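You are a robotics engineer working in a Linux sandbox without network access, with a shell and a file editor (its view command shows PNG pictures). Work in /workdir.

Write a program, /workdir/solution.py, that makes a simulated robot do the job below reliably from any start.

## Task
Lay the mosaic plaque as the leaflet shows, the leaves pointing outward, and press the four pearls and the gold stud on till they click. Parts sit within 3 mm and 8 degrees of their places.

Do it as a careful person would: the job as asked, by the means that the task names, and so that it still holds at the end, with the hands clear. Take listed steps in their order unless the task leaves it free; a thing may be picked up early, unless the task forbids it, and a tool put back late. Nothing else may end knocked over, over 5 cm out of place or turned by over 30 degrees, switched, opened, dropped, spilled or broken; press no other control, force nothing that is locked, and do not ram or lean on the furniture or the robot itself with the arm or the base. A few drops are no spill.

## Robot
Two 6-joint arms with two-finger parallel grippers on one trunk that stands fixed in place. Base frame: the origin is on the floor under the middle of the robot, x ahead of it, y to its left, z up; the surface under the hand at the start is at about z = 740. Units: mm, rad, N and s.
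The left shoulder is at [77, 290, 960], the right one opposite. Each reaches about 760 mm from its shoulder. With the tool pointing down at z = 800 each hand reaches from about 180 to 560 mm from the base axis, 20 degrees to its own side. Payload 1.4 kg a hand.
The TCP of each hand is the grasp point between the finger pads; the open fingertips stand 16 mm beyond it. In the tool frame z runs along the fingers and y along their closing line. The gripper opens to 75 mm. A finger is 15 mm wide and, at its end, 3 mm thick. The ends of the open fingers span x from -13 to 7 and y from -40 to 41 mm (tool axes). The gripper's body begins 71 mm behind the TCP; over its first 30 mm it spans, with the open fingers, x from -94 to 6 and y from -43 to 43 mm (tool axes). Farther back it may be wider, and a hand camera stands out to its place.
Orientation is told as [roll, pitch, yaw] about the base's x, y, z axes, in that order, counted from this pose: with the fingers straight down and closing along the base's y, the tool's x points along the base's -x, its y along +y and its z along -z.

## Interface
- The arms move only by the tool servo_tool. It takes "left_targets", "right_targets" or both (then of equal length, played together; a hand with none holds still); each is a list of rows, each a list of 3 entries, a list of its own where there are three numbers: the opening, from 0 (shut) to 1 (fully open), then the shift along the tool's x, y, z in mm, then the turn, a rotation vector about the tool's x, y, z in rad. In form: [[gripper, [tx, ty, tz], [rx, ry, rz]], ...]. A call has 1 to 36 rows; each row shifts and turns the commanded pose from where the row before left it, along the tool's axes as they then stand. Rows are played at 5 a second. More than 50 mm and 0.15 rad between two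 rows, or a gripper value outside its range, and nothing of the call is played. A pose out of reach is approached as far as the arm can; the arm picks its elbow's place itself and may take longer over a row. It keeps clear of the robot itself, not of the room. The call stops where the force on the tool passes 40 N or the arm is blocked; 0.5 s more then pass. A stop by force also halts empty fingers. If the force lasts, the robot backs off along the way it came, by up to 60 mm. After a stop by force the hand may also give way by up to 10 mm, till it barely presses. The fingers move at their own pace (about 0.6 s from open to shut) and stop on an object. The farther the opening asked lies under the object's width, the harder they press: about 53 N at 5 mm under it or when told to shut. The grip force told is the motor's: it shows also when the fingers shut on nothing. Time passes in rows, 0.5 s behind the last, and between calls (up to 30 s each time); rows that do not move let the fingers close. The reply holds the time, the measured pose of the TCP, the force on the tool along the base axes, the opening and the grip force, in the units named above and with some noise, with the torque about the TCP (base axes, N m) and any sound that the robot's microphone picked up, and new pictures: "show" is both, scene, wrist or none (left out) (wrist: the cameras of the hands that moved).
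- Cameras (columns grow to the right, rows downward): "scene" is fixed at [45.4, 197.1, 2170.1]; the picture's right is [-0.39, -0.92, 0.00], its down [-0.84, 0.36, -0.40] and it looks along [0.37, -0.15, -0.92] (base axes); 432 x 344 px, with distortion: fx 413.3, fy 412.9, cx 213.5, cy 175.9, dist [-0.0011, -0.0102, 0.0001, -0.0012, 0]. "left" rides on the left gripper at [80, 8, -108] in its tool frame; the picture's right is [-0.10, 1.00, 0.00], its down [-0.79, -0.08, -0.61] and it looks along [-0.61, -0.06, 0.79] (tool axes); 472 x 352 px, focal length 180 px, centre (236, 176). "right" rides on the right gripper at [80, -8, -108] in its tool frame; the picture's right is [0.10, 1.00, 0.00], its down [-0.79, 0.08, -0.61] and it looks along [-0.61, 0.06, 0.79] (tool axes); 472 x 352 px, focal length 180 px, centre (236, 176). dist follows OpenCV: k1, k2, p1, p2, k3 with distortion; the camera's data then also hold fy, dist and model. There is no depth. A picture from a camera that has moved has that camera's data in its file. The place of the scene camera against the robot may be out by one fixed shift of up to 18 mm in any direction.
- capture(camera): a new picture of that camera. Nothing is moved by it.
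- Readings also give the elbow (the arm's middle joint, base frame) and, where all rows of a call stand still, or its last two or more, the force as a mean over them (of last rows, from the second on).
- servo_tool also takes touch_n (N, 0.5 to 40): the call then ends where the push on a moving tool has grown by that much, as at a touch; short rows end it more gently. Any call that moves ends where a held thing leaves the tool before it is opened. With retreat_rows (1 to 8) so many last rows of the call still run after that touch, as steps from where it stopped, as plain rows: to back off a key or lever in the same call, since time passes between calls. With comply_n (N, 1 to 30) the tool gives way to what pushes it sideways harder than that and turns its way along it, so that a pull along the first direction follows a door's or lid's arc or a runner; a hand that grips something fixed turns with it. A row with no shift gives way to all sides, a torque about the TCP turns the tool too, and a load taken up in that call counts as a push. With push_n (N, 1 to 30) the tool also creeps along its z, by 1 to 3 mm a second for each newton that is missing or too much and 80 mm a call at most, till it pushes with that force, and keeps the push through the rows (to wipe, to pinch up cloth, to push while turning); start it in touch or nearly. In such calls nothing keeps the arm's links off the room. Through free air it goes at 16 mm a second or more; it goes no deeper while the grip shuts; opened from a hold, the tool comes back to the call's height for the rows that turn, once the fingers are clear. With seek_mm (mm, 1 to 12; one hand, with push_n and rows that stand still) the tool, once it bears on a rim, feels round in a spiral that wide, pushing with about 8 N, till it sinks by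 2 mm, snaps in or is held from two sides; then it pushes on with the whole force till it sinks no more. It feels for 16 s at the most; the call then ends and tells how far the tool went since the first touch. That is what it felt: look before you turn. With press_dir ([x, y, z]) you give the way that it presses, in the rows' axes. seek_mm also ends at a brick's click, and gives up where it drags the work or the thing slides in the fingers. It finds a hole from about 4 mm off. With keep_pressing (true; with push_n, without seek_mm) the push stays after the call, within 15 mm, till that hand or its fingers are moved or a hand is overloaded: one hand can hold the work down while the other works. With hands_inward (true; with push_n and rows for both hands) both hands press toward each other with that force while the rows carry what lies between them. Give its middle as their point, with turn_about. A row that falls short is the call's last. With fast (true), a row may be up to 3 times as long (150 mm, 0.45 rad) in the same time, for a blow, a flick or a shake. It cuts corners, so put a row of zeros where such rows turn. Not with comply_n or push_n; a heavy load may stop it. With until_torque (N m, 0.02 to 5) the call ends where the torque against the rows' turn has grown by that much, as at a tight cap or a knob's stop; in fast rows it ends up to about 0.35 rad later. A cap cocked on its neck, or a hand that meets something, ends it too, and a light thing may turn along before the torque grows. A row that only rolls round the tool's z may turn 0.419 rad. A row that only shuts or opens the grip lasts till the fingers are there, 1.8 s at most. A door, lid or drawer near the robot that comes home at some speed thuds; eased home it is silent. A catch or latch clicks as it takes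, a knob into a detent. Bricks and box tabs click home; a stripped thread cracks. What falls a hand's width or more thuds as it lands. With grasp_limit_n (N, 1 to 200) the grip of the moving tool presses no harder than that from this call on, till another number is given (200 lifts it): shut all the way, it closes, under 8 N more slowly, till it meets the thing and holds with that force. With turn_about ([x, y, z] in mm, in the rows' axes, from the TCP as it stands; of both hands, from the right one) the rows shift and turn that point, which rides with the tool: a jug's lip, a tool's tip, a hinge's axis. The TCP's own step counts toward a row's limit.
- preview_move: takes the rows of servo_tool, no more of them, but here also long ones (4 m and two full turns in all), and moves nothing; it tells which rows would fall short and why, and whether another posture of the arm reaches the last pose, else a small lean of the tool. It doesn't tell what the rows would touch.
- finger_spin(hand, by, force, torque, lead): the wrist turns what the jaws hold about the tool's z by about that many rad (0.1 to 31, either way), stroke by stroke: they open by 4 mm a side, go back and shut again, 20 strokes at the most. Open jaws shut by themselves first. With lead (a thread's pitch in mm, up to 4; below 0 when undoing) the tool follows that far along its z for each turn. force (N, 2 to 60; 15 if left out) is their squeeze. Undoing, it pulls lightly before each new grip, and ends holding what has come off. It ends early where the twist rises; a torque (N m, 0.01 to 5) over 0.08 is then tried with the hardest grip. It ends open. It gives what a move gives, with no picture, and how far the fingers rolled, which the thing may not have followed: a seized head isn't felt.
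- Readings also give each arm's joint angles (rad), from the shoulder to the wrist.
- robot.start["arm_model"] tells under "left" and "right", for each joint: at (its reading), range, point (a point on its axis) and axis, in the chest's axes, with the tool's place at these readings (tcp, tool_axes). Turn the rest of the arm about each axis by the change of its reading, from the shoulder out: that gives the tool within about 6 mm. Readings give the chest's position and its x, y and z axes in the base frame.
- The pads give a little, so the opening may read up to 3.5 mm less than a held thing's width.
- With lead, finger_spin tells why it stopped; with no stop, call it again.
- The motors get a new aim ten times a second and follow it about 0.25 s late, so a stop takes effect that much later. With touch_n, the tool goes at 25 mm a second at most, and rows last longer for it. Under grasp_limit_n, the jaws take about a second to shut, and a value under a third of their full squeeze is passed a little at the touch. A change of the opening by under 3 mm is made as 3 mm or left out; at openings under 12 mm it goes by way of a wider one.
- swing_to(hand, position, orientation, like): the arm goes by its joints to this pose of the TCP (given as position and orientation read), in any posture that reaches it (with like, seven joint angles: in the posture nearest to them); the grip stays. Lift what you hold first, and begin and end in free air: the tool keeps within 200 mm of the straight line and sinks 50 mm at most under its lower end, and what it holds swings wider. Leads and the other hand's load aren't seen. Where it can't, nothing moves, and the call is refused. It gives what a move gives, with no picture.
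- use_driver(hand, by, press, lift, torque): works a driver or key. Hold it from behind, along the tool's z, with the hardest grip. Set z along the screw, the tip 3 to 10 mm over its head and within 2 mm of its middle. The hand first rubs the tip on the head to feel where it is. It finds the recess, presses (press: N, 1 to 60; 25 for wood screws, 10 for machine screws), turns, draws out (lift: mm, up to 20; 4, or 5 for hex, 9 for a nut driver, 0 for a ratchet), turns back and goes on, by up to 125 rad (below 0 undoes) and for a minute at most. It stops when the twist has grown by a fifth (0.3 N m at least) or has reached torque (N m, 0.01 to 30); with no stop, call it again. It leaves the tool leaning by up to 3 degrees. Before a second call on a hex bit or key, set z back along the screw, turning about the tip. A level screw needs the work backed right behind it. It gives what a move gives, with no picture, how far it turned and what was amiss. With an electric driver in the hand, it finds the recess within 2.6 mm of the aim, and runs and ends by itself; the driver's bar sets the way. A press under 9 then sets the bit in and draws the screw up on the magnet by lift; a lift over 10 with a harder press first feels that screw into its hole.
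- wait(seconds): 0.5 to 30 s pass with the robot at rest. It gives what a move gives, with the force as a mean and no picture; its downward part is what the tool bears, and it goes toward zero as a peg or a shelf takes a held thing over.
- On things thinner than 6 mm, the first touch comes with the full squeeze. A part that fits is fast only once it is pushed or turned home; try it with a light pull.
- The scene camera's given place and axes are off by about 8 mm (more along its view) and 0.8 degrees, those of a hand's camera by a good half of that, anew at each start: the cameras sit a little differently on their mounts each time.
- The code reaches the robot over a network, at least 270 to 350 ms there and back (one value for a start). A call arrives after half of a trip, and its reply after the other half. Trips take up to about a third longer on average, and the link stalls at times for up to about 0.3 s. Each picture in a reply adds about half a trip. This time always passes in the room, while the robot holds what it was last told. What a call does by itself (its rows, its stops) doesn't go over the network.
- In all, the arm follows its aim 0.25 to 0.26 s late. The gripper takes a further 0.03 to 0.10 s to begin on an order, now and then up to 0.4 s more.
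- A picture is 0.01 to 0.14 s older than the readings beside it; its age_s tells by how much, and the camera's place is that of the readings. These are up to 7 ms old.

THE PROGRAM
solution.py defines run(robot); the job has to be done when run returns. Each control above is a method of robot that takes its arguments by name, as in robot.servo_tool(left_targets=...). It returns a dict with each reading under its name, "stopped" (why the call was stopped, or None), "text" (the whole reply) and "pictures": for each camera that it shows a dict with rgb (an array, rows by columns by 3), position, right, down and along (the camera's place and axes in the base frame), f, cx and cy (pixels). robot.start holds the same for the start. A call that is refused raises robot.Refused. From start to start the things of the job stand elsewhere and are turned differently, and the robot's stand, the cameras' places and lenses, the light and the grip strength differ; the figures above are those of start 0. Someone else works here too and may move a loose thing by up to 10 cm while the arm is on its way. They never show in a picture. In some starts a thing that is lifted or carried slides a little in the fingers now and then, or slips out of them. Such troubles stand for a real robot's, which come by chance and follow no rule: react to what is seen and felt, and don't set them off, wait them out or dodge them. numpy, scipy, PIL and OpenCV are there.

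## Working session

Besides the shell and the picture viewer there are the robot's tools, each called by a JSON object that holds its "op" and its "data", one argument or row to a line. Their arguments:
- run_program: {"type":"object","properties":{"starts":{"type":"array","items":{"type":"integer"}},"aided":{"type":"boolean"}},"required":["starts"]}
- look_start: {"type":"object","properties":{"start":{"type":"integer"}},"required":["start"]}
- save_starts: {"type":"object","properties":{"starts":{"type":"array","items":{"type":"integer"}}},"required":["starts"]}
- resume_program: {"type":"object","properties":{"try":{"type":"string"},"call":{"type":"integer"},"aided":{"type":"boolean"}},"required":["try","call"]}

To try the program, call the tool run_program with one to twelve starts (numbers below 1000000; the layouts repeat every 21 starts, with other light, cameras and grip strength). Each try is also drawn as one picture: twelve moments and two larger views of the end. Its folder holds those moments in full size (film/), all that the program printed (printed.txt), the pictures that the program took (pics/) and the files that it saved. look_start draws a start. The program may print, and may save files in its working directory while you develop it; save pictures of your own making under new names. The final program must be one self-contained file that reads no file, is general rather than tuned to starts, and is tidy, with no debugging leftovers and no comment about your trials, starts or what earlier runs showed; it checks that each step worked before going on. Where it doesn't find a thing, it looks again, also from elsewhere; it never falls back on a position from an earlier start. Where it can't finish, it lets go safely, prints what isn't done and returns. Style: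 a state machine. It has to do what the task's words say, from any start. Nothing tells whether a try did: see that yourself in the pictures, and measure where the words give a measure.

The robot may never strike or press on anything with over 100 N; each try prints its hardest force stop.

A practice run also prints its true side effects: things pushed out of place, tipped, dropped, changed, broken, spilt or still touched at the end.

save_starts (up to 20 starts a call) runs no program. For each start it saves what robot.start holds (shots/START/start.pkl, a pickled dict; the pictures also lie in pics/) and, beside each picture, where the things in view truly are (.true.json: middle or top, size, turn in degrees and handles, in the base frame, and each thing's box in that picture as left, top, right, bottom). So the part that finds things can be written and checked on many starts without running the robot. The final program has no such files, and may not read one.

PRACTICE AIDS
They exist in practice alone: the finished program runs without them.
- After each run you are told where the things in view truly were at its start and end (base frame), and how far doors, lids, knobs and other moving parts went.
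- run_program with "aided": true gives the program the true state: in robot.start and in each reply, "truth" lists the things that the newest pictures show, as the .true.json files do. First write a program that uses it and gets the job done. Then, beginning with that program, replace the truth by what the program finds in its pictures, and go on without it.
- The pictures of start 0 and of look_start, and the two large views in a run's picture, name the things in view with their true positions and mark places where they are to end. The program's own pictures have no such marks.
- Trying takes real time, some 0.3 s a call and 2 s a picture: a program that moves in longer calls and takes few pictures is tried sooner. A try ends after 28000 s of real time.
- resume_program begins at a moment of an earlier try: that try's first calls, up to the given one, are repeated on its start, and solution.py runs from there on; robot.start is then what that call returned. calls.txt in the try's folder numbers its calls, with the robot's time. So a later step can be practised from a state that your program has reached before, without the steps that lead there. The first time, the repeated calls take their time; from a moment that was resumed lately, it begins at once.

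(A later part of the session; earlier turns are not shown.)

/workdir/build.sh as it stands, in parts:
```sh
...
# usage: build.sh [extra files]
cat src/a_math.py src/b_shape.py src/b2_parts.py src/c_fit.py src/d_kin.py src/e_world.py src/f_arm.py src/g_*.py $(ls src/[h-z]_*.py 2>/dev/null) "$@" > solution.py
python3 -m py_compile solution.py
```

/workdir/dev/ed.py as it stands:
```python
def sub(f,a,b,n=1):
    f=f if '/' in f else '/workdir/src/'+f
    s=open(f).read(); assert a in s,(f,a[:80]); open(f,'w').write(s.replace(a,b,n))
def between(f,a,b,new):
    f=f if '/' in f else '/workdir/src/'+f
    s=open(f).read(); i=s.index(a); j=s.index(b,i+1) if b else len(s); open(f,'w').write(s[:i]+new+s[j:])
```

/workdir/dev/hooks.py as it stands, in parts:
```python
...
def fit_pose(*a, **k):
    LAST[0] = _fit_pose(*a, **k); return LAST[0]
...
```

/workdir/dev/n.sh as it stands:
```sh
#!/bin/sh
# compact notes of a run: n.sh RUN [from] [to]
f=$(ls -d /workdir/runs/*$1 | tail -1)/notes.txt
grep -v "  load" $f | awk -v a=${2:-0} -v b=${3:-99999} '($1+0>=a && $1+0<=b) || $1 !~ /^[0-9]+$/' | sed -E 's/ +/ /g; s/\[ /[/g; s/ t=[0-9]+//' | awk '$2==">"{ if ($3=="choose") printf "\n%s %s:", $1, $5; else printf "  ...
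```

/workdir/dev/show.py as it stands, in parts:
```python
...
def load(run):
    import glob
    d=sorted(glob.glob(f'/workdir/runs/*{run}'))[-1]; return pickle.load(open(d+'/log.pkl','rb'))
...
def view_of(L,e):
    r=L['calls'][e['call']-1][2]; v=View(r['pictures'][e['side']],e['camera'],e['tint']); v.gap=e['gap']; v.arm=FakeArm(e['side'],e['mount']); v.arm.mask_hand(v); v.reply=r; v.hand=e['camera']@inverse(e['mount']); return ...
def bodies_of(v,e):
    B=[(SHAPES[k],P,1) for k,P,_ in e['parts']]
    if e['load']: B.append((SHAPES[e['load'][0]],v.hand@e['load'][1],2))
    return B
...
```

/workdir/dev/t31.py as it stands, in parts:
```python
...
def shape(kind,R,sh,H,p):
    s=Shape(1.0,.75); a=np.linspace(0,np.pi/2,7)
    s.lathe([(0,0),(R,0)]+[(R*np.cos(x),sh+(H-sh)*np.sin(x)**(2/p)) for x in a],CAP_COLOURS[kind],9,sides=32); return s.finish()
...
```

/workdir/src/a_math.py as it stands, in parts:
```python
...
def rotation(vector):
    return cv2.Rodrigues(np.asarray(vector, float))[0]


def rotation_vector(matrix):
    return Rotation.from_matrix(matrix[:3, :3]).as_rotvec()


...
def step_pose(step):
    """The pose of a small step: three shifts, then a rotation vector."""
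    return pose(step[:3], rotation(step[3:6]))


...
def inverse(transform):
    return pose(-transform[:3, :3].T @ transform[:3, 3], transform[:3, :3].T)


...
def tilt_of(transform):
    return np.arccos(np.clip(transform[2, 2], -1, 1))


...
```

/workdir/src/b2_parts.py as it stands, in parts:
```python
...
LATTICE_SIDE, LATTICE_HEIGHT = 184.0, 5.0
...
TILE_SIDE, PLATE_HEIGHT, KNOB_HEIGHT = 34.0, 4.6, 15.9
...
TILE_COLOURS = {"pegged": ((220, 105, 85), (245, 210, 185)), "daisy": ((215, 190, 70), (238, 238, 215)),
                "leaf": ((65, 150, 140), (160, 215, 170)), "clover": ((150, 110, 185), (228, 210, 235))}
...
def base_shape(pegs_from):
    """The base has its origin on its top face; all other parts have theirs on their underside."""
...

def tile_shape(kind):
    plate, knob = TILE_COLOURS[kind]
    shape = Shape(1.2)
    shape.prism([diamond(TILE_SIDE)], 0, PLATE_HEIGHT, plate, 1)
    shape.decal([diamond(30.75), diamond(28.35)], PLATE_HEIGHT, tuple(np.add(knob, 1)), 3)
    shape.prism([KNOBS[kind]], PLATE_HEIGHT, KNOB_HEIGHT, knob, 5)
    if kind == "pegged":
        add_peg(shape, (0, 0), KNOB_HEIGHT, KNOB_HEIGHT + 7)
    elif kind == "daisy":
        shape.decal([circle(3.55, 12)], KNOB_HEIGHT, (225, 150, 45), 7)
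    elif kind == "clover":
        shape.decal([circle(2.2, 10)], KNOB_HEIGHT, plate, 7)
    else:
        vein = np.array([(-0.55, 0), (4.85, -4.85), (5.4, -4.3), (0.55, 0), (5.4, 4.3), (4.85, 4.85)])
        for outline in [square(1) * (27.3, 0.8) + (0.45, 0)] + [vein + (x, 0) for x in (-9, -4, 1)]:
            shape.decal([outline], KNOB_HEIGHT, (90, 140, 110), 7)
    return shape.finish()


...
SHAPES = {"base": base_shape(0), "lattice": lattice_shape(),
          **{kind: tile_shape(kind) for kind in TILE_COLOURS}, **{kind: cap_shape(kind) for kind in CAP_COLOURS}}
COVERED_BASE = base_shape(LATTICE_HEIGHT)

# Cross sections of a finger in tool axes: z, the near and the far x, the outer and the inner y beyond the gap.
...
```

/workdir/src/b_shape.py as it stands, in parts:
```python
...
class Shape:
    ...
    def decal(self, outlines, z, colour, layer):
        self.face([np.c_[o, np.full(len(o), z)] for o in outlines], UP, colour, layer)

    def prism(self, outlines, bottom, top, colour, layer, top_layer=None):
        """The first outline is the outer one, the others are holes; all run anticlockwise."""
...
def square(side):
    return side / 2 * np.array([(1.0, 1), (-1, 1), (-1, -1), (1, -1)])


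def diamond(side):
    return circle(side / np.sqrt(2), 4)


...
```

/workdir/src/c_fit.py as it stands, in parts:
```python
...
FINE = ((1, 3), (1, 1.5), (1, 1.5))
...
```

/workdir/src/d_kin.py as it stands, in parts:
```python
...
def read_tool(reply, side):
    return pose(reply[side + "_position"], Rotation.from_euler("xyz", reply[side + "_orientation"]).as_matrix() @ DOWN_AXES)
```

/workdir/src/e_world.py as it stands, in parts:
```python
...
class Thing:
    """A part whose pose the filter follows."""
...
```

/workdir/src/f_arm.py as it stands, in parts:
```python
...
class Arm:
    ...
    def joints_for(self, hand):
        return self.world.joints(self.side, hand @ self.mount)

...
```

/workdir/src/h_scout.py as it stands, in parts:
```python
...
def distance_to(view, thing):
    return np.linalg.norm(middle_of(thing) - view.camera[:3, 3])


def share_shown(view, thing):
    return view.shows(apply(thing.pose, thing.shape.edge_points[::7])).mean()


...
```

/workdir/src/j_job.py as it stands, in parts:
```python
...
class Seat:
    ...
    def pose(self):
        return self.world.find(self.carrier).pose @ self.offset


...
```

```bash
cd /workdir; for s in 0 2 3 5; do echo "== $s"; grep -E "TRY|posture|TROUBLE|!|sits|Error" runs/020_start$s/notes.txt | sed -E 's/ +/ /g; s/\[ /[/g; s/\. / /g;s/TRY //' | cut -c1-120; done
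```

```text
== 0
32 posture [1.11 -0.72 0.81 -0.12] lean 23 gap 18.10
35 C 0 OK 1.30 [-0.5 -0.2 -0.1 0 ] g0.77 [0.2 0.5 0.7 -0.3 -1.1 0.2]
39 B 0 OK 14.40 [-0.7 0.2 0.3 -0 ] g0.62 [0.1 2 1.5 0.5 -0.1 0 ]
43 ! the right tool went since the first touch: [0.2, -0.2, 0.1]
43 S 0 -- 13.00 [-2.7 -3.5 4.1 1 ] g0.81 [-0.2 1.2 0.9 0.5 0.2 0.4]
47 C 1 -- 5.50 [-2.4 -1.4 4.8 -0.4] g0.52 [-0.2 1.2 0.9 0.5 0.2 0.4]
51 B 1 -- 6.20 [-3.6 0.3 4.5 -0.3] g0.69 [-0.5 1.2 1.3 1.3 0.9 2.3]
55 ! the right tool went since the first touch: [0.4, 0.6, 0.0]
55 S 1 -- 4.70 [-5.5 4.1 3.9 -0.3] g0.78 [-0 0.8 0.8 0.8 0.1 3.2]
59 C 2 -- 5.90 [-2.4 4.4 3.7 0.1] g0.62 [0.2 1.5 1.2 1 0.6 2.8]
63 D 2 -- 6.60 [-0.8 1.9 4.2 0.4] g0.66 [0.3 2.1 2.1 0.2 0.1 3.5]
64 sits pe False 0.44 [-1.6 0.3 2.2 -10.8 -2.5 3.8]
72 posture [1.17 -0.77 0.67 -0.34] lean 35 gap 14.00
75 C 0 OK 4.00 [0.3 0.7 -1.1 0.1] g0.62 [2.1 -0.1 -0.6 -0.9 1 -0.4]
79 B 0 OK 9.60 [0.2 0.5 -0.3 0.3] g0.62 [1.4 0 -0.3 -0.8 1.5 -0.5]
83 ! the right tool went since the first touch: [0.6, -0.1, -0.6]
83 S 0 OK 7.20 [2.1 1.6 -2.5 -0.7] g0.60 [1.4 -0 -0.3 -0.9 1.4 -0.5]
87 C 1 OK 1.30 [1.3 0.4 -0.2 -0.4] g0.36 [1.4 -0 -0.3 -0.9 1.4 -0.5]
91 B 1 OK 1.00 [1.2 0.9 -0.4 -0.3] g0.48 [1.4 -0 -0.3 -0.9 1.4 -0.5]
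95 ! the right tool went since the first touch: [0.2, 0.5, -0.8]
95 S 1 OK 0.80 [1.1 1.2 -1.3 -0.4] g0.51 [1.4 -0 -0.3 -0.9 1.4 -0.5]
99 C 2 OK 1.10 [0.9 0.8 -1 -0.1] g0.30 [1.4 -0 -0.3 -0.9 1.4 -0.5]
103 D 2 OK 0.90 [0.6 0.1 -1 -0.2] g0.38 [1.4 -0 -0.3 -0.9 1.4 -0.5]
104 sits le True 0.64 [0.2 -0.5 -0.2 -1.3 -1 -0.4]
108 TROUBLE the hand does not get to the daisy
114 posture [1.01 -0.55 0.85 -0.07] lean 16 gap 18.10
117 C 0 OK 1.90 [0.3 -0.5 -0.5 0.1] g0.68 [-0.4 -0 0.4 0 0.2 0.3]
121 B 0 OK 11.80 [-0.3 -0.9 0.1 0 ] g0.71 [-0.8 -0.1 0.7 -0.2 0.5 0.5]
125 ! the right tool went since the first touch: [2.0, 1.7, -5.0]
125 S 0 OK 11.40 [1.6 0.1 -1.1 -0.3] g0.75 [-0.4 -0.1 0.5 -0.1 -0.3 0.6]
129 C 1 OK 0.80 [-0.7 1.6 -0.4 -0 ] g0.54 [-0.4 -0.1 0.5 -0.1 -0.3 0.6]
133 B 1 OK 0.80 [0.3 0.1 -0.8 -0.1] g0.57 [-0.1 0.1 0.3 -0.8 0.4 0.7]
137 ! the right tool went since the first touch: [0.4, -0.2, -0.1]
137 S 1 OK 1.00 [0 0.2 -0.2 -0.3] g0.61 [-1.3 -1.1 0.8 -1.5 1 0.6]
141 C 2 OK 2.60 [-0.7 -1.9 0.2 0.4] g0.70 [-1.5 -1.3 1.3 -2.5 0.7 1.9]
145 D 2 OK 2.90 [-1.7 -0.7 1 0.1] g0.61 [-1.8 -1.3 1.6 -2.4 -0 2 ]
146 sits da True 0.70 [0.7 -0.3 -0.4 0.8 0.1 -0.6]
== 2
33 posture [1.11 -0.76 0.86 -0.3 ] lean 24 gap 17.80
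36 C 0 OK 2.50 [1.9 -0.3 1 -0.2] g0.68 [2.3 0.2 -1.6 -0.1 -0.8 -0.4]
40 B 0 OK 7.60 [1.2 -1.6 1.9 -0 ] g0.69 [2.6 0.1 -1.8 -0.6 -1 -0.6]
44 ! the right tool went since the first touch: [0.4, 1.0, 0.4]
44 S 0 OK 11.00 [-0.6 2.8 1.8 0.2] g0.67 [2.7 0.2 -1.9 -0.6 -0.6 -0.5]
48 C 1 OK 1.90 [0.5 2 1.7 -0.3] g0.74 [2.1 0.3 -1.6 -0.5 1.4 0.3]
52 B 1 -- 2.80 [-3.2 -0 2.1 -0 ] g0.84 [1.8 0.2 -1.7 -0.5 2.7 0.2]
56 ! the right tool went since the first touch: [0.1, 0.1, -0.3]
56 S 1 -- 3.50 [-9.7 -1.9 2 -1 ] g0.83 [1.8 0.1 -1.5 -0.8 2.3 -0.1]
60 C 2 -- 3.50 [-4.9 -1.3 2 0.5] g0.68 [1.8 0.1 -1.8 -0.7 3.1 0.2]
64 D 2 OK 3.70 [-4.4 -0.4 1.7 0.3] g0.70 [1.9 -0 -1.7 -1.1 3.3 0.2]
65 ! right hand out of reach, approached as far as the arm can: row 1 (row 1: the arm can't take that pose from this pos
65 TROUBLE the right arm stopped: out of reach
76 posture [0.71 0.01 0.83 -0.03] lean 1 gap 17.60
79 C 0 OK -0.10 [-0.7 -0.6 -2.1 -0.2] g0.60 [-0.2 0.2 -1.2 -0.1 -0.6 -0.2]
83 B 0 OK 10.80 [-0 -0.8 -2 0 ] g0.52 [-0.2 0.2 -1.2 -0.1 -0.6 -0.2]
87 ! the left tool went since the first touch: [0.3, -0.1, -0.6]
87 S 0 OK 10.00 [2 0.3 -4.3 0.6] g0.56 [-0.3 0 -1.4 -0.3 -0.1 -0.6]
91 C 1 OK -1.00 [-1.4 -1.3 -2.7 -0.3] g0.59 [-0.4 0.2 -1.2 -0.3 -0.9 -0.8]
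95 B 1 OK 4.30 [-1.8 2.2 1.6 -0.1] g0.62 [-0.2 0.3 -1 0.9 -0.7 -1.3]
99 ! the left tool went since the first touch: [1.1, -0.2, -0.5]
99 S 1 OK 9.20 [2.3 -1.2 -2.6 0 ] g0.63 [0.1 1 -0.2 3.1 -0.9 -0.7]
103 C 2 OK -0.40 [-0.1 -1.5 -2.1 -0.3] g0.69 [-0.2 0.9 -0.6 3.4 -0.7 -1.1]
107 D 2 -- 4.80 [-3.3 2.1 2.5 -0.3] g0.70 [-0 1 -0.5 4 -0.9 -1.4]
108 sits pe True 0.62 [-2.5 2 0.9 3.5 2.9 0.7]
114 posture [1.06 -0.64 0.96 0.21] lean 16 gap 14.10
117 C 0 -- 3.00 [-1.2 -1.3 2.2 -0 ] g0.54 [-1.2 -0.2 -0.7 -0.1 -0.6 -0.2]
121 B 0 -- 11.40 [0.5 2 5.5 -0.2] g0.50 [-1.2 -0.2 -0.7 -0.1 -0.6 -0.2]
125 ! the right tool went since the first touch: [0.0, 0.2, -2.7]
125 S 0 -- 13.20 [-0.3 1.7 2.3 0.6] g0.49 [-1.2 -0.2 -0.7 -0.1 -0.6 -0.2]
129 C 1 -- 4.20 [-2.2 0.8 4.1 0 ] g0.44 [-1.2 -0.2 -0.7 -0.1 -0.6 -0.2]
133 B 1 -- 5.00 [-2 1.1 3.7 0.1] g0.39 [-1.2 -0.2 -0.7 -0.1 -0.6 -0.2]
137 ! the right tool went since the first touch: [0.7, 0.4, -0.4]
137 S 1 OK 2.20 [-1.7 1.3 -2.3 0.3] g0.36 [0.1 0.6 -3.5 3 -10 -0.3]
141 C 2 OK -1.10 [-1.7 -0.1 -1.4 0.2] g0.54 [0.1 0.6 -3.5 3 -10 -0.3]
145 D 2 OK 1.60 [0.3 -1.4 -0.7 0.4] g0.57 [2.3 -0 -1.6 2 -14.2 0.2]
146 sits le True 0.81 [0.8 -0.7 1.5 -0.9 1.3 0.1]
== 3
30 posture [0.42 0.6 -0 -0.18] lean 36 gap 18.30
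33 C 0 -- 4.50 [0.7 -2.9 4.4 -0.3] g0.79 [-1.6 1.2 -1 1 1.4 0.4]
37 B 0 OK 11.00 [0.3 -0.5 -0.4 -0.1] g0.64 [-1 0.8 -1.3 0.6 1.5 0.5]
41 ! the left tool went since the first touch: [3.1, -0.4, -5.2]
41 S 0 OK 10.30 [3.5 0.8 -1.2 -1.3] g0.68 [-0.9 0.3 -1.3 0.5 1.3 1 ]
45 C 1 OK 0.30 [1.2 -1.1 -0.3 0.1] g0.47 [-0.9 0.3 -1.3 0.5 1.3 1 ]
49 B 1 OK 8.70 [0.5 -0.1 -0.4 0.1] g0.38 [-0.9 0.3 -1.3 0.5 1.3 1 ]
53 ! the left tool went since the first touch: [-0.9, -0.5, -1.0]
53 S 1 OK 9.60 [1.2 -1.9 -1.1 1.4] g0.49 [-0.9 0.3 -1.3 0.5 1.3 1 ]
57 C 2 OK 0.10 [-3.4 1.8 -0.9 0.3] g0.46 [-0.9 0.3 -1.3 0.5 1.3 1 ]
61 D 2 OK 0.10 [-7 3.2 -0.8 0.4] g0.52 [-0.9 0.3 -1.3 0.5 1.3 1 ]
66 TROUBLE the hand does not get to the leaf
85 posture [0.73 -0.01 0.61 0.09] lean 17 gap 14.00
88 C 0 -- 3.40 [-0.2 0 3.3 0.2] g0.61 [1.5 -0.4 -0.9 -0.7 0.6 -0.1]
92 B 0 -- 9.50 [-0.8 -1 3.1 -0.1] g0.71 [1.7 -0.2 -0.8 -0.1 0.3 -0.2]
96 ! the left tool went since the first touch: [0.3, 0.8, 0.3]
96 S 0 OK 10.40 [1.8 -0.4 -1.2 -0.8] g0.61 [1.1 -0.2 -0.5 -0.2 1.4 -0 ]
100 C 1 OK 1.10 [-0 -0.8 -1 0.1] g0.57 [1.1 -0.1 -0.5 0.4 3.2 -0.2]
104 B 1 OK 3.10 [0.1 -0.3 0.1 0.1] g0.63 [0.7 -0.2 0.2 0.4 1.8 -0.4]
108 ! the left tool went since the first touch: [0.2, 0.7, -0.1]
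108 S 1 OK 5.30 [0.3 1.9 -0.3 -0.2] g0.45 [0.7 -0.2 0.2 0.4 1.8 -0.4]
112 C 2 OK 1.10 [0 -0.8 -0.8 -0.1] g0.60 [0.9 0.2 -0.1 0.4 1 -1.4]
116 D 2 OK 2.60 [1.3 -0.9 -1.3 -0.3] g0.61 [0.7 -0.2 -0.4 0.3 3.2 -1 ]
117 sits le True 0.82 [0.4 -0.3 -0.6 -0.9 -0.6 -1 ]
121 TROUBLE the hand does not get to the daisy
128 posture [0.8 -0.14 0.83 -0.01] lean 7 gap 18.10
131 C 0 OK 2.10 [-0.3 -0.3 0.4 -0.1] g0.65 [2.2 -0.7 0.8 1 -0.2 -0.7]
135 B 0 OK 10.30 [0.4 -0.2 -0.1 0 ] g0.58 [2.4 -0.9 0.6 0.5 -0.8 -0.9]
139 ! the left tool went since the first touch: [0.1, 0.8, -0.1]
139 S 0 OK 11.90 [0.7 1 -0.1 -0 ] g0.67 [2 -1.3 1.1 -0.4 -1 -0.9]
143 C 1 OK 2.30 [-0 -0.3 1.6 0.1] g0.63 [2.3 -1.1 1.5 -1 -3.4 -0.8]
147 B 1 -- 2.70 [0.2 -0.1 3 -0.2] g0.62 [2.8 -1.9 2 -3.3 -6.3 -1.3]
151 ! the left tool went since the first touch: [0.4, 0.6, 0.0]
151 S 1 -- 4.70 [-2.8 3.7 4.2 0.2] g0.64 [2.5 -1.4 1.4 -2.2 -4 -1.5]
155 C 2 -- 6.10 [-3.3 1.6 4.3 -0.2] g0.72 [2.8 -1.2 1.5 -2.2 -4.8 -1.4]
159 D 2 -- 5.70 [-3.9 0.7 5.5 0.2] g0.63 [2.8 -1.3 1.3 -2.1 -4 -1.7]
160 sits da True 0.62 [-1.6 0.3 0.4 0.7 -2.3 2.5]
== 5
35 posture [1.03 -0.59 1.08 -0.01] lean 0 gap 17.80
38 C 0 OK 1.30 [-0.7 -0.7 -1 0 ] g0.69 [0.2 0.1 -0.3 0.2 0.5 0.1]
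42 B 0 OK 10.60 [-0.1 -0 -1.5 -0 ] g0.79 [0.1 0.1 -0.4 0.6 0.6 0.2]
46 ! the right tool went since the first touch: [-0.2, 0.7, -0.3]
46 S 0 OK 12.30 [1.2 0 -3.1 -0.3] g0.83 [0 0.1 -0.4 0.9 0.8 0.2]
50 C 1 OK 0.20 [2.5 -0.3 -0.2 0.1] g0.69 [1.2 -0.5 -0.2 -4 -4.4 1.1]
54 B 1 OK 0.60 [2 0.2 -0.3 0.2] g0.77 [1 -0.4 -0.3 -2.8 -3.5 0.6]
58 ! the right tool went since the first touch: [0.3, -0.1, -0.1]
58 S 1 OK 3.10 [-1 1.1 1.1 -0.9] g0.85 [0.5 -0 -0.6 -0.2 -1.2 0.4]
62 C 2 OK 3.60 [0.1 1.8 1.4 0.2] g0.80 [0.3 0.1 -0.5 1.3 0.2 0.1]
66 D 2 OK 3.70 [0.3 1.3 1.8 0.2] g0.77 [0 0.4 -0.6 2.9 2.1 0.3]
67 sits pe True 0.70 [-0.9 1.4 0.2 5.9 5.1 0.6]
73 posture [1.11 -0.73 1.03 -0.06] lean 7 gap 14.10
76 C 0 OK 1.10 [0.2 -0.3 -1.3 0 ] g0.82 [-0.3 0.1 -0.6 -0.3 0.7 -0.4]
80 B 0 OK 7.30 [-0.4 -0.2 -1.2 -0 ] g0.73 [-0.4 -0 -0.5 -0.5 1 -0.5]
84 ! the right tool went since the first touch: [0.1, 0.5, 0.2]
84 S 0 OK 8.60 [-0.1 2.5 -2.1 -0.7] g0.73 [-0.8 0.4 0.2 0.1 1 -0.1]
88 C 1 OK 1.10 [0.1 1 -1.1 0 ] g0.67 [-0.5 0.1 -0.3 -0.3 1 0.2]
92 B 1 OK -0.40 [0.5 -0.2 -1.1 -0.1] g0.79 [-0.4 0.1 -0.6 -0.5 1 0.3]
96 ! the right tool went since the first touch: [-0.1, 0.2, -0.7]
96 S 1 OK 0.30 [2.2 -1.9 -2.1 0.1] g0.75 [-0.1 0.1 -0 -0.4 -0.4 0.3]
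100 C 2 OK 1.20 [-0.1 0.4 -1.1 0.2] g0.77 [-0.3 0 0.1 -0.6 -1.3 0.6]
104 D 2 OK 0.30 [-0 0.8 -1.7 0 ] g0.64 [0.3 0.3 -0.6 -0.2 -2.2 0.9]
105 ! right hand out of reach, approached as far as the arm can: row 1 (row 1: the arm can't take that pose from this po
105 TROUBLE the right arm stopped: out of reach
116 ! right hand out of reach, approached as far as the arm can: row 13 (row 13: the arm would meet the robot's body; sh
116 TROUBLE the right arm stopped: out of reach
126 posture [1.01 -0.59 0.99 0.39] lean 23 gap 14.80
129 C 0 -- 14.60 [0.3 -4.4 13.6 -0.4] g0.61 [1.2 0.1 -0.9 -1.4 0.6 20.9]
133 B 0 -- 15.60 [1.4 -3 13.8 -0.3] g0.65 [1.2 0.1 -0.8 -1 1 22.3]
137 ! the left tool went since the first touch: [0.9, -0.1, -0.1]
137 S 0 -- 15.40 [1.3 -4.9 13.7 0.8] g0.71 [1.1 0.2 -0.9 -0.9 1.8 23.4]
141 C 1 -- 14.30 [2 -5.3 13 -0.3] g0.62 [0.7 0.1 -1 -2.1 4.6 26.2]
145 B 1 -- 14.70 [3.8 -3.3 13.4 -0.3] g0.73 [0.5 0 -1 -2.2 5.8 27.9]
149 ! the left tool went since the first touch: [0.2, 0.4, 0.1]
149 S 1 -- 14.70 [3.8 -0.8 15.3 -1.3] g0.57 [0.4 -0 -1 -2.8 7 29 ]
153 C 2 -- 14.30 [4.5 -4.7 13.3 -0.2] g0.60 [0.4 0 -1.1 -2.9 7.4 29.8]
157 D 2 -- 14.10 [4.6 -3.2 13.4 0.1] g0.67 [0.4 0.1 -1.1 -2.7 8 30.3]
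158 sits le False 0.30 [-0.2 -0.3 1.5 3.4 -3.7 1.3]
```

```bash
cd /workdir/dev; cat > t41.py <<'E'
from show import *
for run,c in (('020_start2',65),('020_start5',105),('020_start5',116),('019_start5',84),('018_start0',None)):
    L=load(run)
    cs=[c] if c else [i+1 for i,x in enumerate(L['calls']) if not isinstance(x[2],str) and 'out of reach' in x[2]['text']]
    for c in cs:
        n,kw,r=L['calls'][c-1]; side='right' if 'right_targets' in kw else 'left'; p=L['calls'][c-2][2]
        # integrate commands
        T=read_tool(L['start'],side)
        for n2,kw2,r2 in L['calls'][:c-1]:
            for row in kw2.get(side+'_targets',[]): T=T@step_pose(np.r_[row[1],row[2]])
        print(run,c,[l for l in r['text'].split('\n') if 'reach' in l]); print('  rows',len(kw[side+'_targets']),np.round(kw[side+'_targets'][0][1],1),'q',joints_for(side,read_tool(p,side)),'cmd',joints_for(side,T),'after',joints_for(side,read_tool(r,side)),p[side+'_position'])
E
python3 t41.py
```

```text
020_start2 65 ["right hand out of reach, approached as far as the arm can: row 1 (row 1: the arm can't take that pose from this posture; short by 0.0 mm and 0.087 rad)"]
  rows 9 [0. 0. 0.] q [ 0.98  1.05 -0.54  0.67 -0.31  0.71] cmd [ 0.94  1.33 -1.17  1.09 -0.28  0.69] after [ 0.98  1.04 -0.54  0.67 -0.32  0.71] [390.4, 145.5, 790.0]
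020_start5 105 ["right hand out of reach, approached as far as the arm can: row 1 (row 1: the arm can't take that pose from this posture; short by 0.0 mm and 0.07 rad)"]
  rows 9 [0. 0. 0.] q [ 0.6   1.16 -0.77  1.03 -0.04  0.59] cmd [ 0.6    nan   nan   nan -0.04  0.59] after [ 0.6   1.16 -0.77  1.02 -0.04  0.59] [473.7, 1.8, 781.8]
020_start5 116 ["right hand out of reach, approached as far as the arm can: row 13 (row 13: the arm would meet the robot's body; short by 3.0 mm and 0.0 rad)"]
  rows 20 [0.  0.  0.2] q [ 0.82  0.22  0.77  0.33  0.47 -1.06] cmd [ 0.8   0.08  0.21  1.06  0.49 -1.09] after [ 1.03  0.33  0.59  0.6   0.15 -1.5 ] [236.6, -51.2, 809.9]
019_start5 84 ["right hand out of reach, approached as far as the arm can: row 1 (row 1: the arm can't take that pose from this posture; short by 0.0 mm and 0.052 rad)"]
  rows 4 [0. 0. 0.] q [ 0.6   1.1  -0.67  0.92 -0.08  0.59] cmd [ 0.6   1.11 -0.65  0.94 -0.08  0.59] after [ 0.6   1.1  -0.67  0.91 -0.08  0.59] [482.9, 4.8, 789.1]
```

```bash
cd /workdir; for s in 0 2 3 5; do ./dev/n.sh 020_start$s | sed -E 's/\{[0-9]+ (TRY|posture|! the)[^}]*\}//g; s/ +/ /g'; done; cd dev; python3 show.py 020_start2 110,111,112,113,114,115,119,123,127,131,135,139 5 400
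```

```text
 calibr>0
18 None: approa<19 grasp<20 carry<22 insert<23 {26 lower 0 [0.3 -0.3 15.9 -0. 0.3 0. ] [-0.1 0.4 3.5 -0. -0.1 0. ] [-2.7 2.1 1.3]} releas<26
27 lattice: approa>28 grasp>29 carry>31 insert>32 {59 TRY C 2 -- 
64 pegged: approa>64 grasp>65 carry>69 find_p>70 carry>71 insert>72 {95 TRY S 1 OK 0.80 [1.1 1.2 -1.3 -0.4] g0.51 [1.4 -0. -0.3 -0.9 
104 leaf: approa>104 grasp>105 {108 TROUBLE the hand does not get to the daisy} recove>108
110 daisy: approa>110 grasp>111 carry>113 insert>114 {137 TRY S 1 OK 1.00 [0. 0.2 -0.2 -0.3] g0.61 [-1.3 -1.1 0.8 -1.5 1.
146 daisy:

 calibr>0
18 None: approa<19 grasp<20 carry<22 insert<23 {26 lower 0 [0.9 0.3 17.8 0.1 0. -0.2] [-0.5 0.1 3.8 -0. -0. 0.1] [-2.1 0.3 1. ]} releas<26
27 lattice: search<27
29 pegged: approa>29 grasp>30 carry>32 insert>33 {60 TRY C 
67 pegged: search>67
68 pegged: search>68
69 pegged: search>69
70 pegged: search>70
72 pegged: approa<72 grasp<73 carry<75 insert<76 {99 TRY S 1 OK 9.20 [2.3 -1.2 -2.6 0. ] g0.63 [0.1 1. -0.2 3.1 -0.9 -0.7
108 pegged: approa>109 grasp>111 carry>113 insert>114 {137 TRY S 1 OK 2.20 [-1.7 1.3 -2.3 0.3] g0.36 [0.1 0.6 -3
146 leaf:

 calibr>0
18 None: approa<19 grasp<20 carry<22 insert<23 {25 lower 0 [-0.4 0.4 15.7 -0.2 0.1 -0.1] [0.3 -0.7 5.4 0.2 0. 0.1] [-0.5 0.8 1.7]} releas<25
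26 lattice: approa<26 grasp<27 carry<29 insert<30 {57 TRY C 2 O
62 pegged: approa<62 grasp<63 {66 TROUBLE the hand does not get to the leaf} recove<66
68 leaf: approa>69 grasp>70 carry>73 set_do>73
76 leaf: approa<77 grasp<78 carry<82 find_p<83 carry<84 insert<85 {108 TRY S 1 OK 5.30 [0.3 1.9 -0.3 -0.2] g0.45 [0.7 -0.2 0.2 0.4 1
117 leaf: approa<117 grasp<118 {121 TROUBLE the hand does not get to the daisy} recove<121
123 daisy: approa<123 grasp<124 carry<127 insert<128 {
160 daisy:

 calibr>0
18 None: approa<19 grasp<20 carry<23 insert<24 {27 lower 0 [-1.2 0.4 15.2 0. 0.2 0.1] [-0.8 0.1 3.7 -0. 0.1 -0.2] [-1. 0.7 1. ]} releas<27
28 lattice: approa>29 grasp>30 carry>33 insert>35 {62 TRY C 2 
67 pegged: approa>67 grasp>68 carry>72 insert>73 {100 TR
107 leaf: approa>107 grasp>108 carry>111 set_do>111
115 leaf: approa>115 {116 ! right hand out of reach, approached as far as the arm can: row 13 (row 13: the arm would meet the robot's body; short by 3.0 mm and 0.0 rad)} {116 TROUBLE the right arm stopped: out of reach} recove>116
118 leaf: approa<120 grasp<122 carry<124 insert<126 {149 TRY S 1 -- 14.70 [3.8 -0.8 15.3 -1.3] g0.57 [0.4 -0. -1. -2.8 7. 29.
158 leaf:
```

View /workdir/v/a.png

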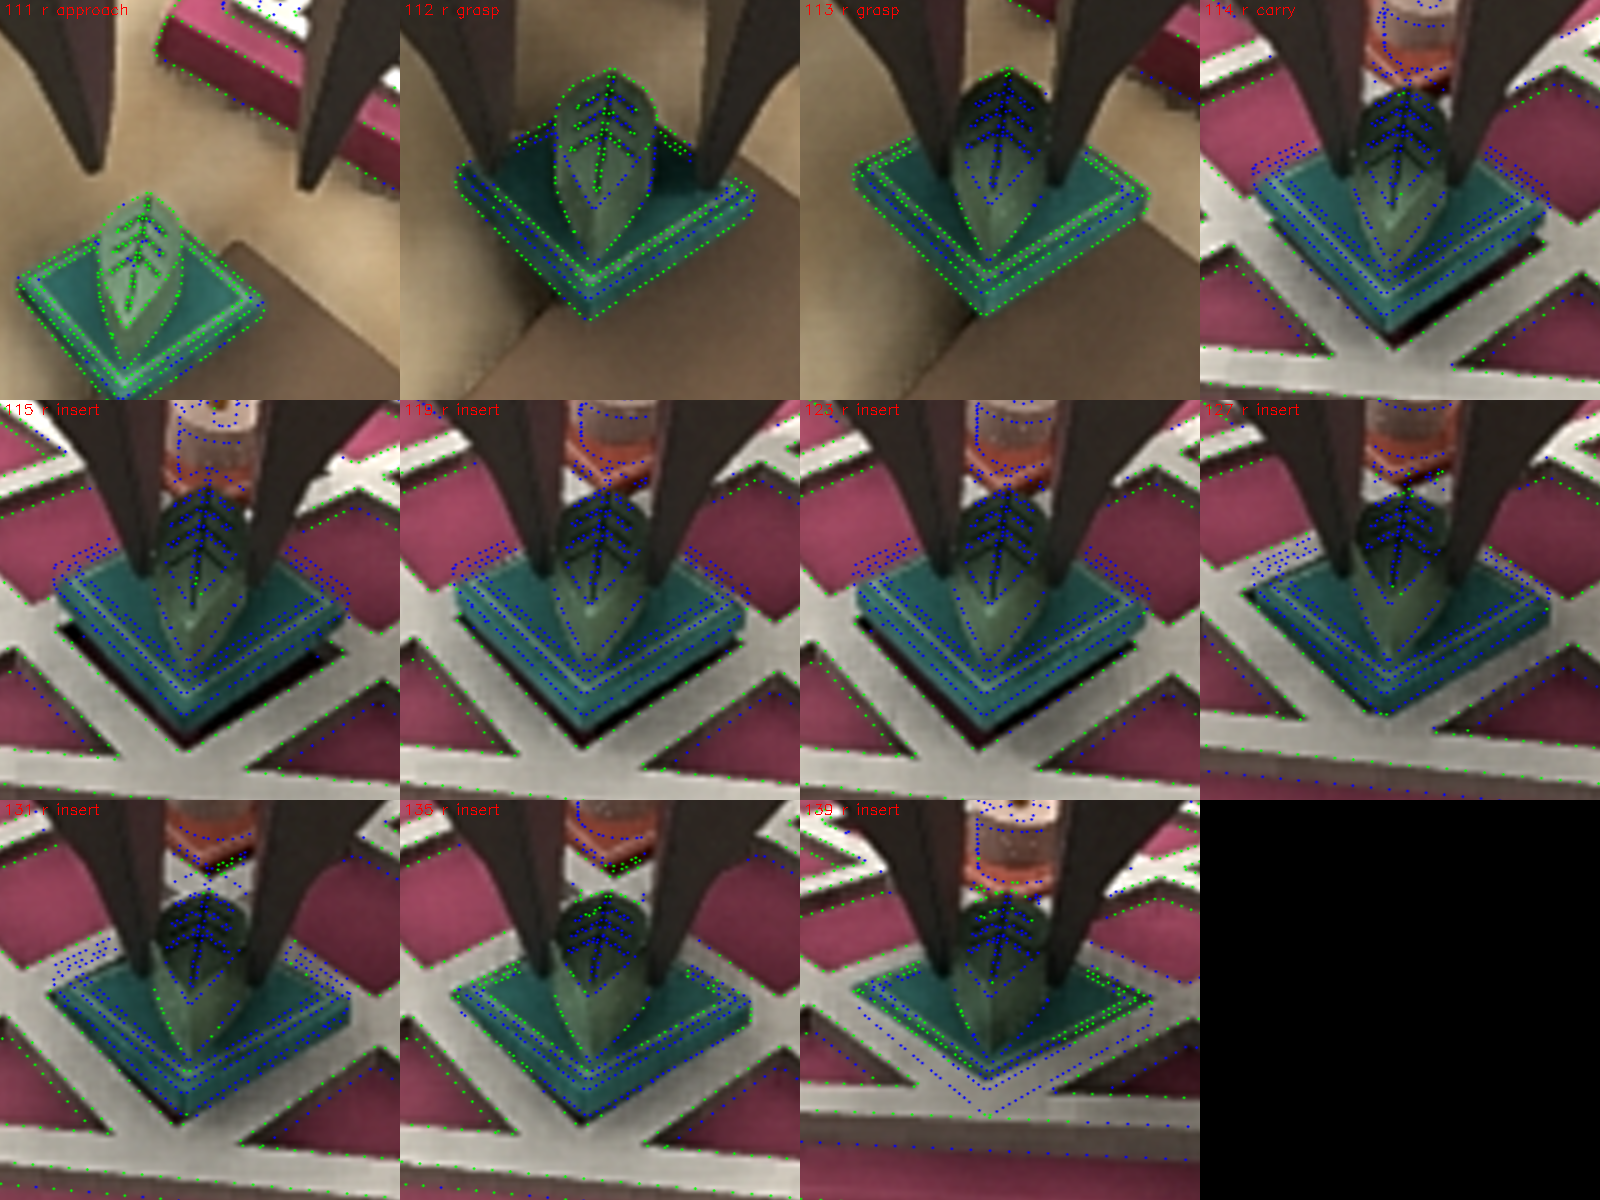

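```bash
cd /workdir/dev; cat > t42.py <<'E'
from show import *
for run,side,last in (('018_start0','left',112),('018_start0','right',175)):
    L=load(run); T=read_tool(L['start'],side); op=1; out=[]
    for i,(n,kw,r) in enumerate(L['calls'][:last]):
        rows=kw.get(side+'_targets')
        if not rows: continue
        for row in rows: T=T@step_pose(np.r_[row[1],row[2]])
        A=read_tool(r,side); d=A[:3,3]-T[:3,3]; g=rows[0][0]; still=not np.any(rows[0][1])
        tag=('OPEN' if g>op else 'SHUT') if g!=op and still else ''; op=g
        if r['stopped'] or 'out of reach' in r['text']: tag+='STOP'; T=A
        if i>20: out.append('%d%s(%.0f %.0f %.0f|%.0f)'%(i+1,tag,*d,1000*np.linalg.norm(rotation_vector(inverse(T)@A))))
    print(side,' '.join(out))
E
python3 t42.py
```

```text
left 28(-0 -1 0|3) 29(0 -1 -1|4) 30SHUT(1 -1 -1|6) 31(-3 0 -2|7) 32(-2 -0 -5|14) 33(-2 2 -2|9) 34(-2 1 -2|9) 35(2 -0 5|7) 36OPEN(3 -1 5|8) 37(-0 1 -1|4) 38(-1 -0 -0|4) 39(0 -0 -1|5) 40(1 1 -1|3) 41SHUT(1 1 -1|3) 42(0 -1 -3|5) 43(1 0 -0|5) 44(-1 1 -3|7) 45(-1 0 -2|2) 46(4 -0 3|16) 47(39 -12 60|166) 48(10 -3 14|40) 49OPEN(10 -3 14|40) 50(1 0 -2|8) 51(-1 0 -1|5) 52(1 1 -1|2) 53(1 1 -1|4) 54SHUT(1 1 -1|4) 55(1 0 -1|3) 56(2 1 -0|4) 57(-0 2 -2|3) 58(0 1 -2|6) 59(1 0 2|8) 60(13 -5 33|48) 61(4 -0 8|12) 62OPEN(3 1 7|15) 63(-0 1 -2|5) 64(-0 1 -1|2) 65(-1 2 -1|5) 66SHUT(0 1 -1|5) 67(-1 0 -1|4) 68(-0 1 -2|3) 69(-0 0 0|3) 70(2 -2 10|12) 71(-1 0 -1|2) 72(2 -2 4|17) 73(25 -23 49|133) 74(5 -6 13|33) 75OPEN(6 -7 13|39) 76(-1 2 -1|5) 77(-1 2 -2|2) 78(1 0 6|4) 79(2 2 9|8) 80(2 2 12|10) 81OPEN(2 -0 12|7) 82(-0 1 -0|5) 83(0 0 -2|3) 84(3 -0 9|2) 85(3 -0 12|13) 86(3 -1 15|12) 87OPEN(3 -4 15|17) 88(-0 0 -0|1) 89(-2 1 -0|5) 90(1 1 8|10) 91(2 1 10|11) 92(3 1 12|10) 93SHUT(4 5 12|24) 94(-2 1 -2|2) 95(0 -0 -1|1) 96(3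 -2 9|10) 97OPEN(2 -1 7|9) 98(1 2 -2|4) 99(3 0 -2|7)
right 22(0 -0 -1|6) 23(-1 -0 -2|7) 24(-1 1 -2|7) 25(-1 1 -3|4) 26(-1 -0 -3|8) 27(2 1 -1|5) 100(-1 0 1|4) 101(-0 0 -0|1) 102SHUT(-0 -0 -0|1) 103(-1 -1 -0|5) 104(-1 -1 -4|9) 105(-1 -1 -4|8) 106(-2 -0 -3|7) 107(5 3 10|24) 108(-1 0 -3|11) 109(2 2 5|12) 110(46 26 73|208) 111(9 6 18|48) 112OPEN(9 5 18|46) 113(-2 0 -3|8) 114(-0 -0 -2|6) 115(-1 1 -0|6) 116SHUT(0 1 1|4) 117(-1 1 -1|6) 118(-1 1 1|6) 119(-1 -0 -5|7) 120(-0 1 1|2) 121(3 1 8|13) 122(0 -1 0|5) 123(-2 -1 -2|7) 124(2 2 7|16) 125(-1 -1 0|5) 126(-2 1 0|8) 127(3 2 8|12) 128(-2 0 -5|11) 129(-1 0 -3|7) 130(2 1 5|11) 131OPEN(2 1 5|11) 132(-1 0 -1|8) 133(0 1 1|4) 134(0 1 2|4) 135(1 0 2|3) 136SHUT(1 1 2|3) 137(-1 1 -2|4) 138(-1 2 -2|7) 139(-1 1 -1|3) 140(1 1 7|12) 141(-2 0 1|5) 142(-2 0 2|3) 143(2 3 4|15) 144OPEN(1 1 4|9) 145(0 -1 0|6) 146(-3 -1 -2|7) 147(-1 -1 -0|6) 148SHUT(-2 -1 1|3) 149(-2 1 -0|7) 150(-3 -0 -3|12) 151(-2 0 -0|7) 152(-1 0 1|5) 153(2 1 5|17) 154OPEN(0 1 4|9) 155(-0 -0 0|9) 156(2 1 -0|4) 168(-1 -1 4|9) 169(-1 -1 -0|7) 170(-2 -0 2|10) 171(-1 -2 2|8) 172(-1 -1 2|7) 173(-2 -1 -3|10) 174(-1 -0 0|5) 175(-2 0 -0|6)
```

```bash
cd /workdir/runs; for d in 01[5-9]* 020*; do echo "$d sol $(stat -c %y $d/solution.py | cut -c12-19) first $(stat -c %y $d/pics/$(ls $d/pics | head -1) | cut -c12-19) end $(stat -c %y $d/notes.txt | cut -c12-19) $(tail -1 $d/calls.txt | cut -c1-60) $(tail -1 $d/printed.txt)"; done; head -5 020_start0/calls.txt | cut -c1-200; ls -l --time-style=full-iso 020_start0/pics | awk '{print substr($7,1,8),$9}' | grep png | awk 'NR%8==0'; nproc; uptime
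```

```text
015_start0 sol 13:01:55 first 00:00:00 end 13:09:11 68 291.9 s servo_tool calls 68 views 52 cpu 26
015_start2 sol 13:01:55 first 00:00:00 end 13:12:06 87 370.9 s servo_tool calls 87 views 62 cpu 30
016_start0 sol 13:14:21 first 00:00:00 end 13:24:19 77 368.8 s servo_tool calls 40 views 34 cpu 16
017_start0 sol 13:32:27 first 00:00:00 end 13:38:01 83 361.3 s servo_tool calls 46 views 30 cpu 13
018_start0 sol 13:41:18 first 00:00:00 end 14:15:22 261 1221.3 s servo_tool calls 261 views 192 cpu 103
018_start2 sol 13:41:17 first 00:00:00 end 14:12:12 250 1199.2 s servo_tool calls 250 views 175 cpu 83
019_start0 sol 14:20:32 first 00:00:00 end 14:27:15 40 194.6 s servo_tool calls 40 views 30 cpu 18
019_start2 sol 14:20:32 first 00:00:00 end 14:27:53 44 214.3 s servo_tool calls 44 views 34 cpu 19
019_start3 sol 14:20:32 first 00:00:00 end 14:34:36 68 323.9 s servo_tool calls 68 views 47 cpu 29
019_start5 sol 14:20:32 first 00:00:00 end 14:52:45 206 644.5 s preview_move calls 206 views 84 cpu 40
020_start0 sol 15:04:49 first 00:00:00 end 15:40:08 146 713.4 s servo_tool calls 146 views 71 cpu 65
020_start2 sol 15:04:49 first 00:00:00 end 15:38:12 146 706.2 s servo_tool calls 146 views 67 cpu 47
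020_start3 sol 15:04:49 first 00:00:00 end 15:40:01 160 771.5 s servo_tool calls 160 views 82 cpu 63
020_start5 sol 15:04:49 first 00:00:00 end 15:39:52 158 733.1 s servo_tool calls 158 views 73 cpu 40
1 1.9 s servo_tool
2 6.2 s servo_tool
3 12.0 s servo_tool
4 19.4 s servo_tool
5 24.6 s servo_tool
00:00:00 010_left.png
00:00:00 025_right.png
00:00:00 042_left.png
00:00:00 060_right.png
00:00:00 095_right.png
00:00:00 105_right.png
00:00:00 142_right.png
00:00:00 152_right.png
00:00:00 182_right.png
2
 15:42:21 up  4:50,  0 users,  load average: 0.15, 0.11, 0.09
```

```bash
cd /workdir/dev; cat > p1.py <<'E'
from ed import *
sub('b2_parts.py','def tile_shape(kind):','def tile_shape(kind, plate_from=0):')
sub('b2_parts.py','shape.prism([diamond(TILE_SIDE)], 0, PLATE_HEIGHT, plate, 1)','''if plate_from < PLATE_HEIGHT:
        shape.prism([diamond(TILE_SIDE)], plate_from, PLATE_HEIGHT, plate, 1)
    else:
        shape.decal([diamond(TILE_SIDE)], PLATE_HEIGHT, plate, 2)''')
sub('b2_parts.py','COVERED_BASE = base_shape(LATTICE_HEIGHT)','COVERED_BASE = base_shape(LATTICE_HEIGHT)\nTILE_TOPS = {kind: tile_shape(kind, PLATE_HEIGHT) for kind in TILE_COLOURS}')
E
python3 p1.py; cat > t43.py <<'E'
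from show import *
RESTS=[np.eye(4),pose((0,0,5))]+[pose((0,0,2.5),rotation(np.r_[a,0]*.146)) for a in square(2**.5)]
for run in ('020_start0','020_start2','020_start3','020_start5','018_start0','019_start5'):
    L=load(run); rows={}
    for e in L['views']:
        lat=[(k,P,f) for k,P,f in e['parts'] if k=='lattice']
        if not lat or not lat[0][2]: continue
        LP=lat[0][1]; laid=[(k,P) for k,P,f in e['parts'] if k in TILE_COLOURS and np.abs((inverse(LP)@P)[:3,3]).max()<70 and abs((inverse(LP)@P)[2,3])<1e-3]
        if not laid: continue
        v=view_of(L,e); B=bodies_of(v,e)
        for k,P in laid:
            T=Thing(k,P); key=(k,tuple((inverse(LP)@P)[:2,3].round().astype(int).tolist()))
            if share_shown(v,T)<.6 or distance_to(v,T)>260: continue
            if e['state']=='insert' and len(rows.get(key,[]))>2: continue
            oth=[b for b in B if b[1] is not P and (b[0] is SHAPES['lattice'] or np.linalg.norm(b[1][:3,3]-P[:3,3])<70)]
            F=[fit_pose([(v,TILE_TOPS[k])],P@R,(1.5,1.5,3,.08,.08,.04),((1.5,4),)+FINE,oth,1.5,P@pose((0,0,1.5))) for R in RESTS]
            f=min(F,key=lambda f:f.misfit); d=inverse(P)@f.pose
            s=fit_pose([(v,TILE_TOPS[k])],P,(.4,.4,.2,.005,.005,.012),FINE,oth,1.5)
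            rows.setdefault(key,[]).append('%d%s %.0f z%.1f t%.0f %.0f/%.0f'%(e['call'],e['state'][0],distance_to(v,T),d[2,3],57*tilt_of(d),100*f.score,100*s.score))
    for key,r in rows.items(): print(run[-8:],key[0][:3],' | '.join(r[:7]))
E
python3 t43.py
```

```text
0_start0 peg 64r 170 z1.7 t6 63/31 | 72c 105 z1.8 t3 24/16 | 73i 100 z2.5 t2 20/21 | 104r 124 z1.2 t2 25/25 | 146r 202 z-1.4 t6 67/63
0_start0 lea 104r 177 z-1.5 t1 71/63 | 139i 227 z-1.0 t5 83/72 | 143i 227 z-1.0 t2 89/91 | 146r 248 z-1.0 t0 84/82
0_start0 dai 146r 173 z-0.9 t2 74/71
0_start2 peg 108r 182 z0.0 t9 78/51 | 123i 198 z4.1 t7 75/19 | 131i 192 z4.7 t9 54/43
0_start2 lea 146r 170 z0.4 t1 86/83
0_start3 peg 85c 118 z-0.7 t1 88/88 | 86i 112 z-0.5 t1 94/93 | 90i 111 z-0.5 t1 87/88 | 117r 138 z-0.7 t0 89/87 | 128c 136 z-0.3 t0 84/83 | 160r 158 z1.0 t1 83/79
0_start3 lea 117r 175 z-0.6 t1 86/84 | 128c 170 z-1.5 t3 74/73 | 129i 163 z0.1 t2 64/65 | 160r 189 z3.3 t1 80/80
0_start3 dai 160r 176 z4.1 t1 72/63
0_start5 peg 67r 173 z0.7 t8 71/62 | 73c 132 z2.1 t9 86/27 | 74i 124 z2.2 t9 91/50 | 107r 131 z-0.1 t0 97/97 | 126c 136 z-0.3 t1 96/96 | 158r 134 z-0.5 t0 87/86
0_start5 lea 158r 183 z1.1 t2 41/37
8_start0 peg 132r 178 z-0.2 t9 78/49 | 145r 202 z-0.1 t3 76/53 | 150c 152 z1.5 t10 76/38 | 155r 169 z0.4 t9 85/44 | 158a 242 z0.9 t9 92/27 | 166r 196 z0.4 t1 93/88 | 198s 224 z0.7 t1 98/95
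8_start0 dai 145r 177 z1.4 t1 83/79 | 150c 126 z-0.1 t1 89/87 | 151i 118 z0.1 t1 89/89 | 155r 146 z0.4 t1 92/91 | 158a 205 z-0.6 t1 93/91 | 159g 194 z-0.4 t1 96/88 | 161g 199 z-0.6 t1 92/91
8_start0 dai 155r 175 z0.8 t1 83/85 | 158a 256 z-0.5 t2 90/95 | 159g 247 z-0.5 t1 88/82 | 161g 251 z-0.2 t2 96/97 | 191s 217 z-0.5 t2 85/90 | 199s 239 z0.3 t2 95/95 | 224s 163 z-0.4 t1 91/92
8_start0 dai 166r 172 z0.4 t1 90/91 | 198s 208 z1.7 t0 92/94 | 199s 197 z-0.2 t2 89/86 | 201s 255 z0.4 t0 92/91 | 233s 211 z2.6 t1 90/90
9_start5 peg 60r 184 z-1.3 t1 96/96 | 65c 137 z-0.6 t0 96/96 | 66i 124 z-0.5 t0 96/96 | 86r 134 z-0.4 t0 98/98 | 87a 142 z-0.3 t0 99/98 | 88g 108 z-0.5 t0 96/96 | 89g 107 z-0.7 t1 91/91
9_start5 lea 112r 184 z0.9 t8 86/47 | 137r 174 z1.4 t1 46/45
```

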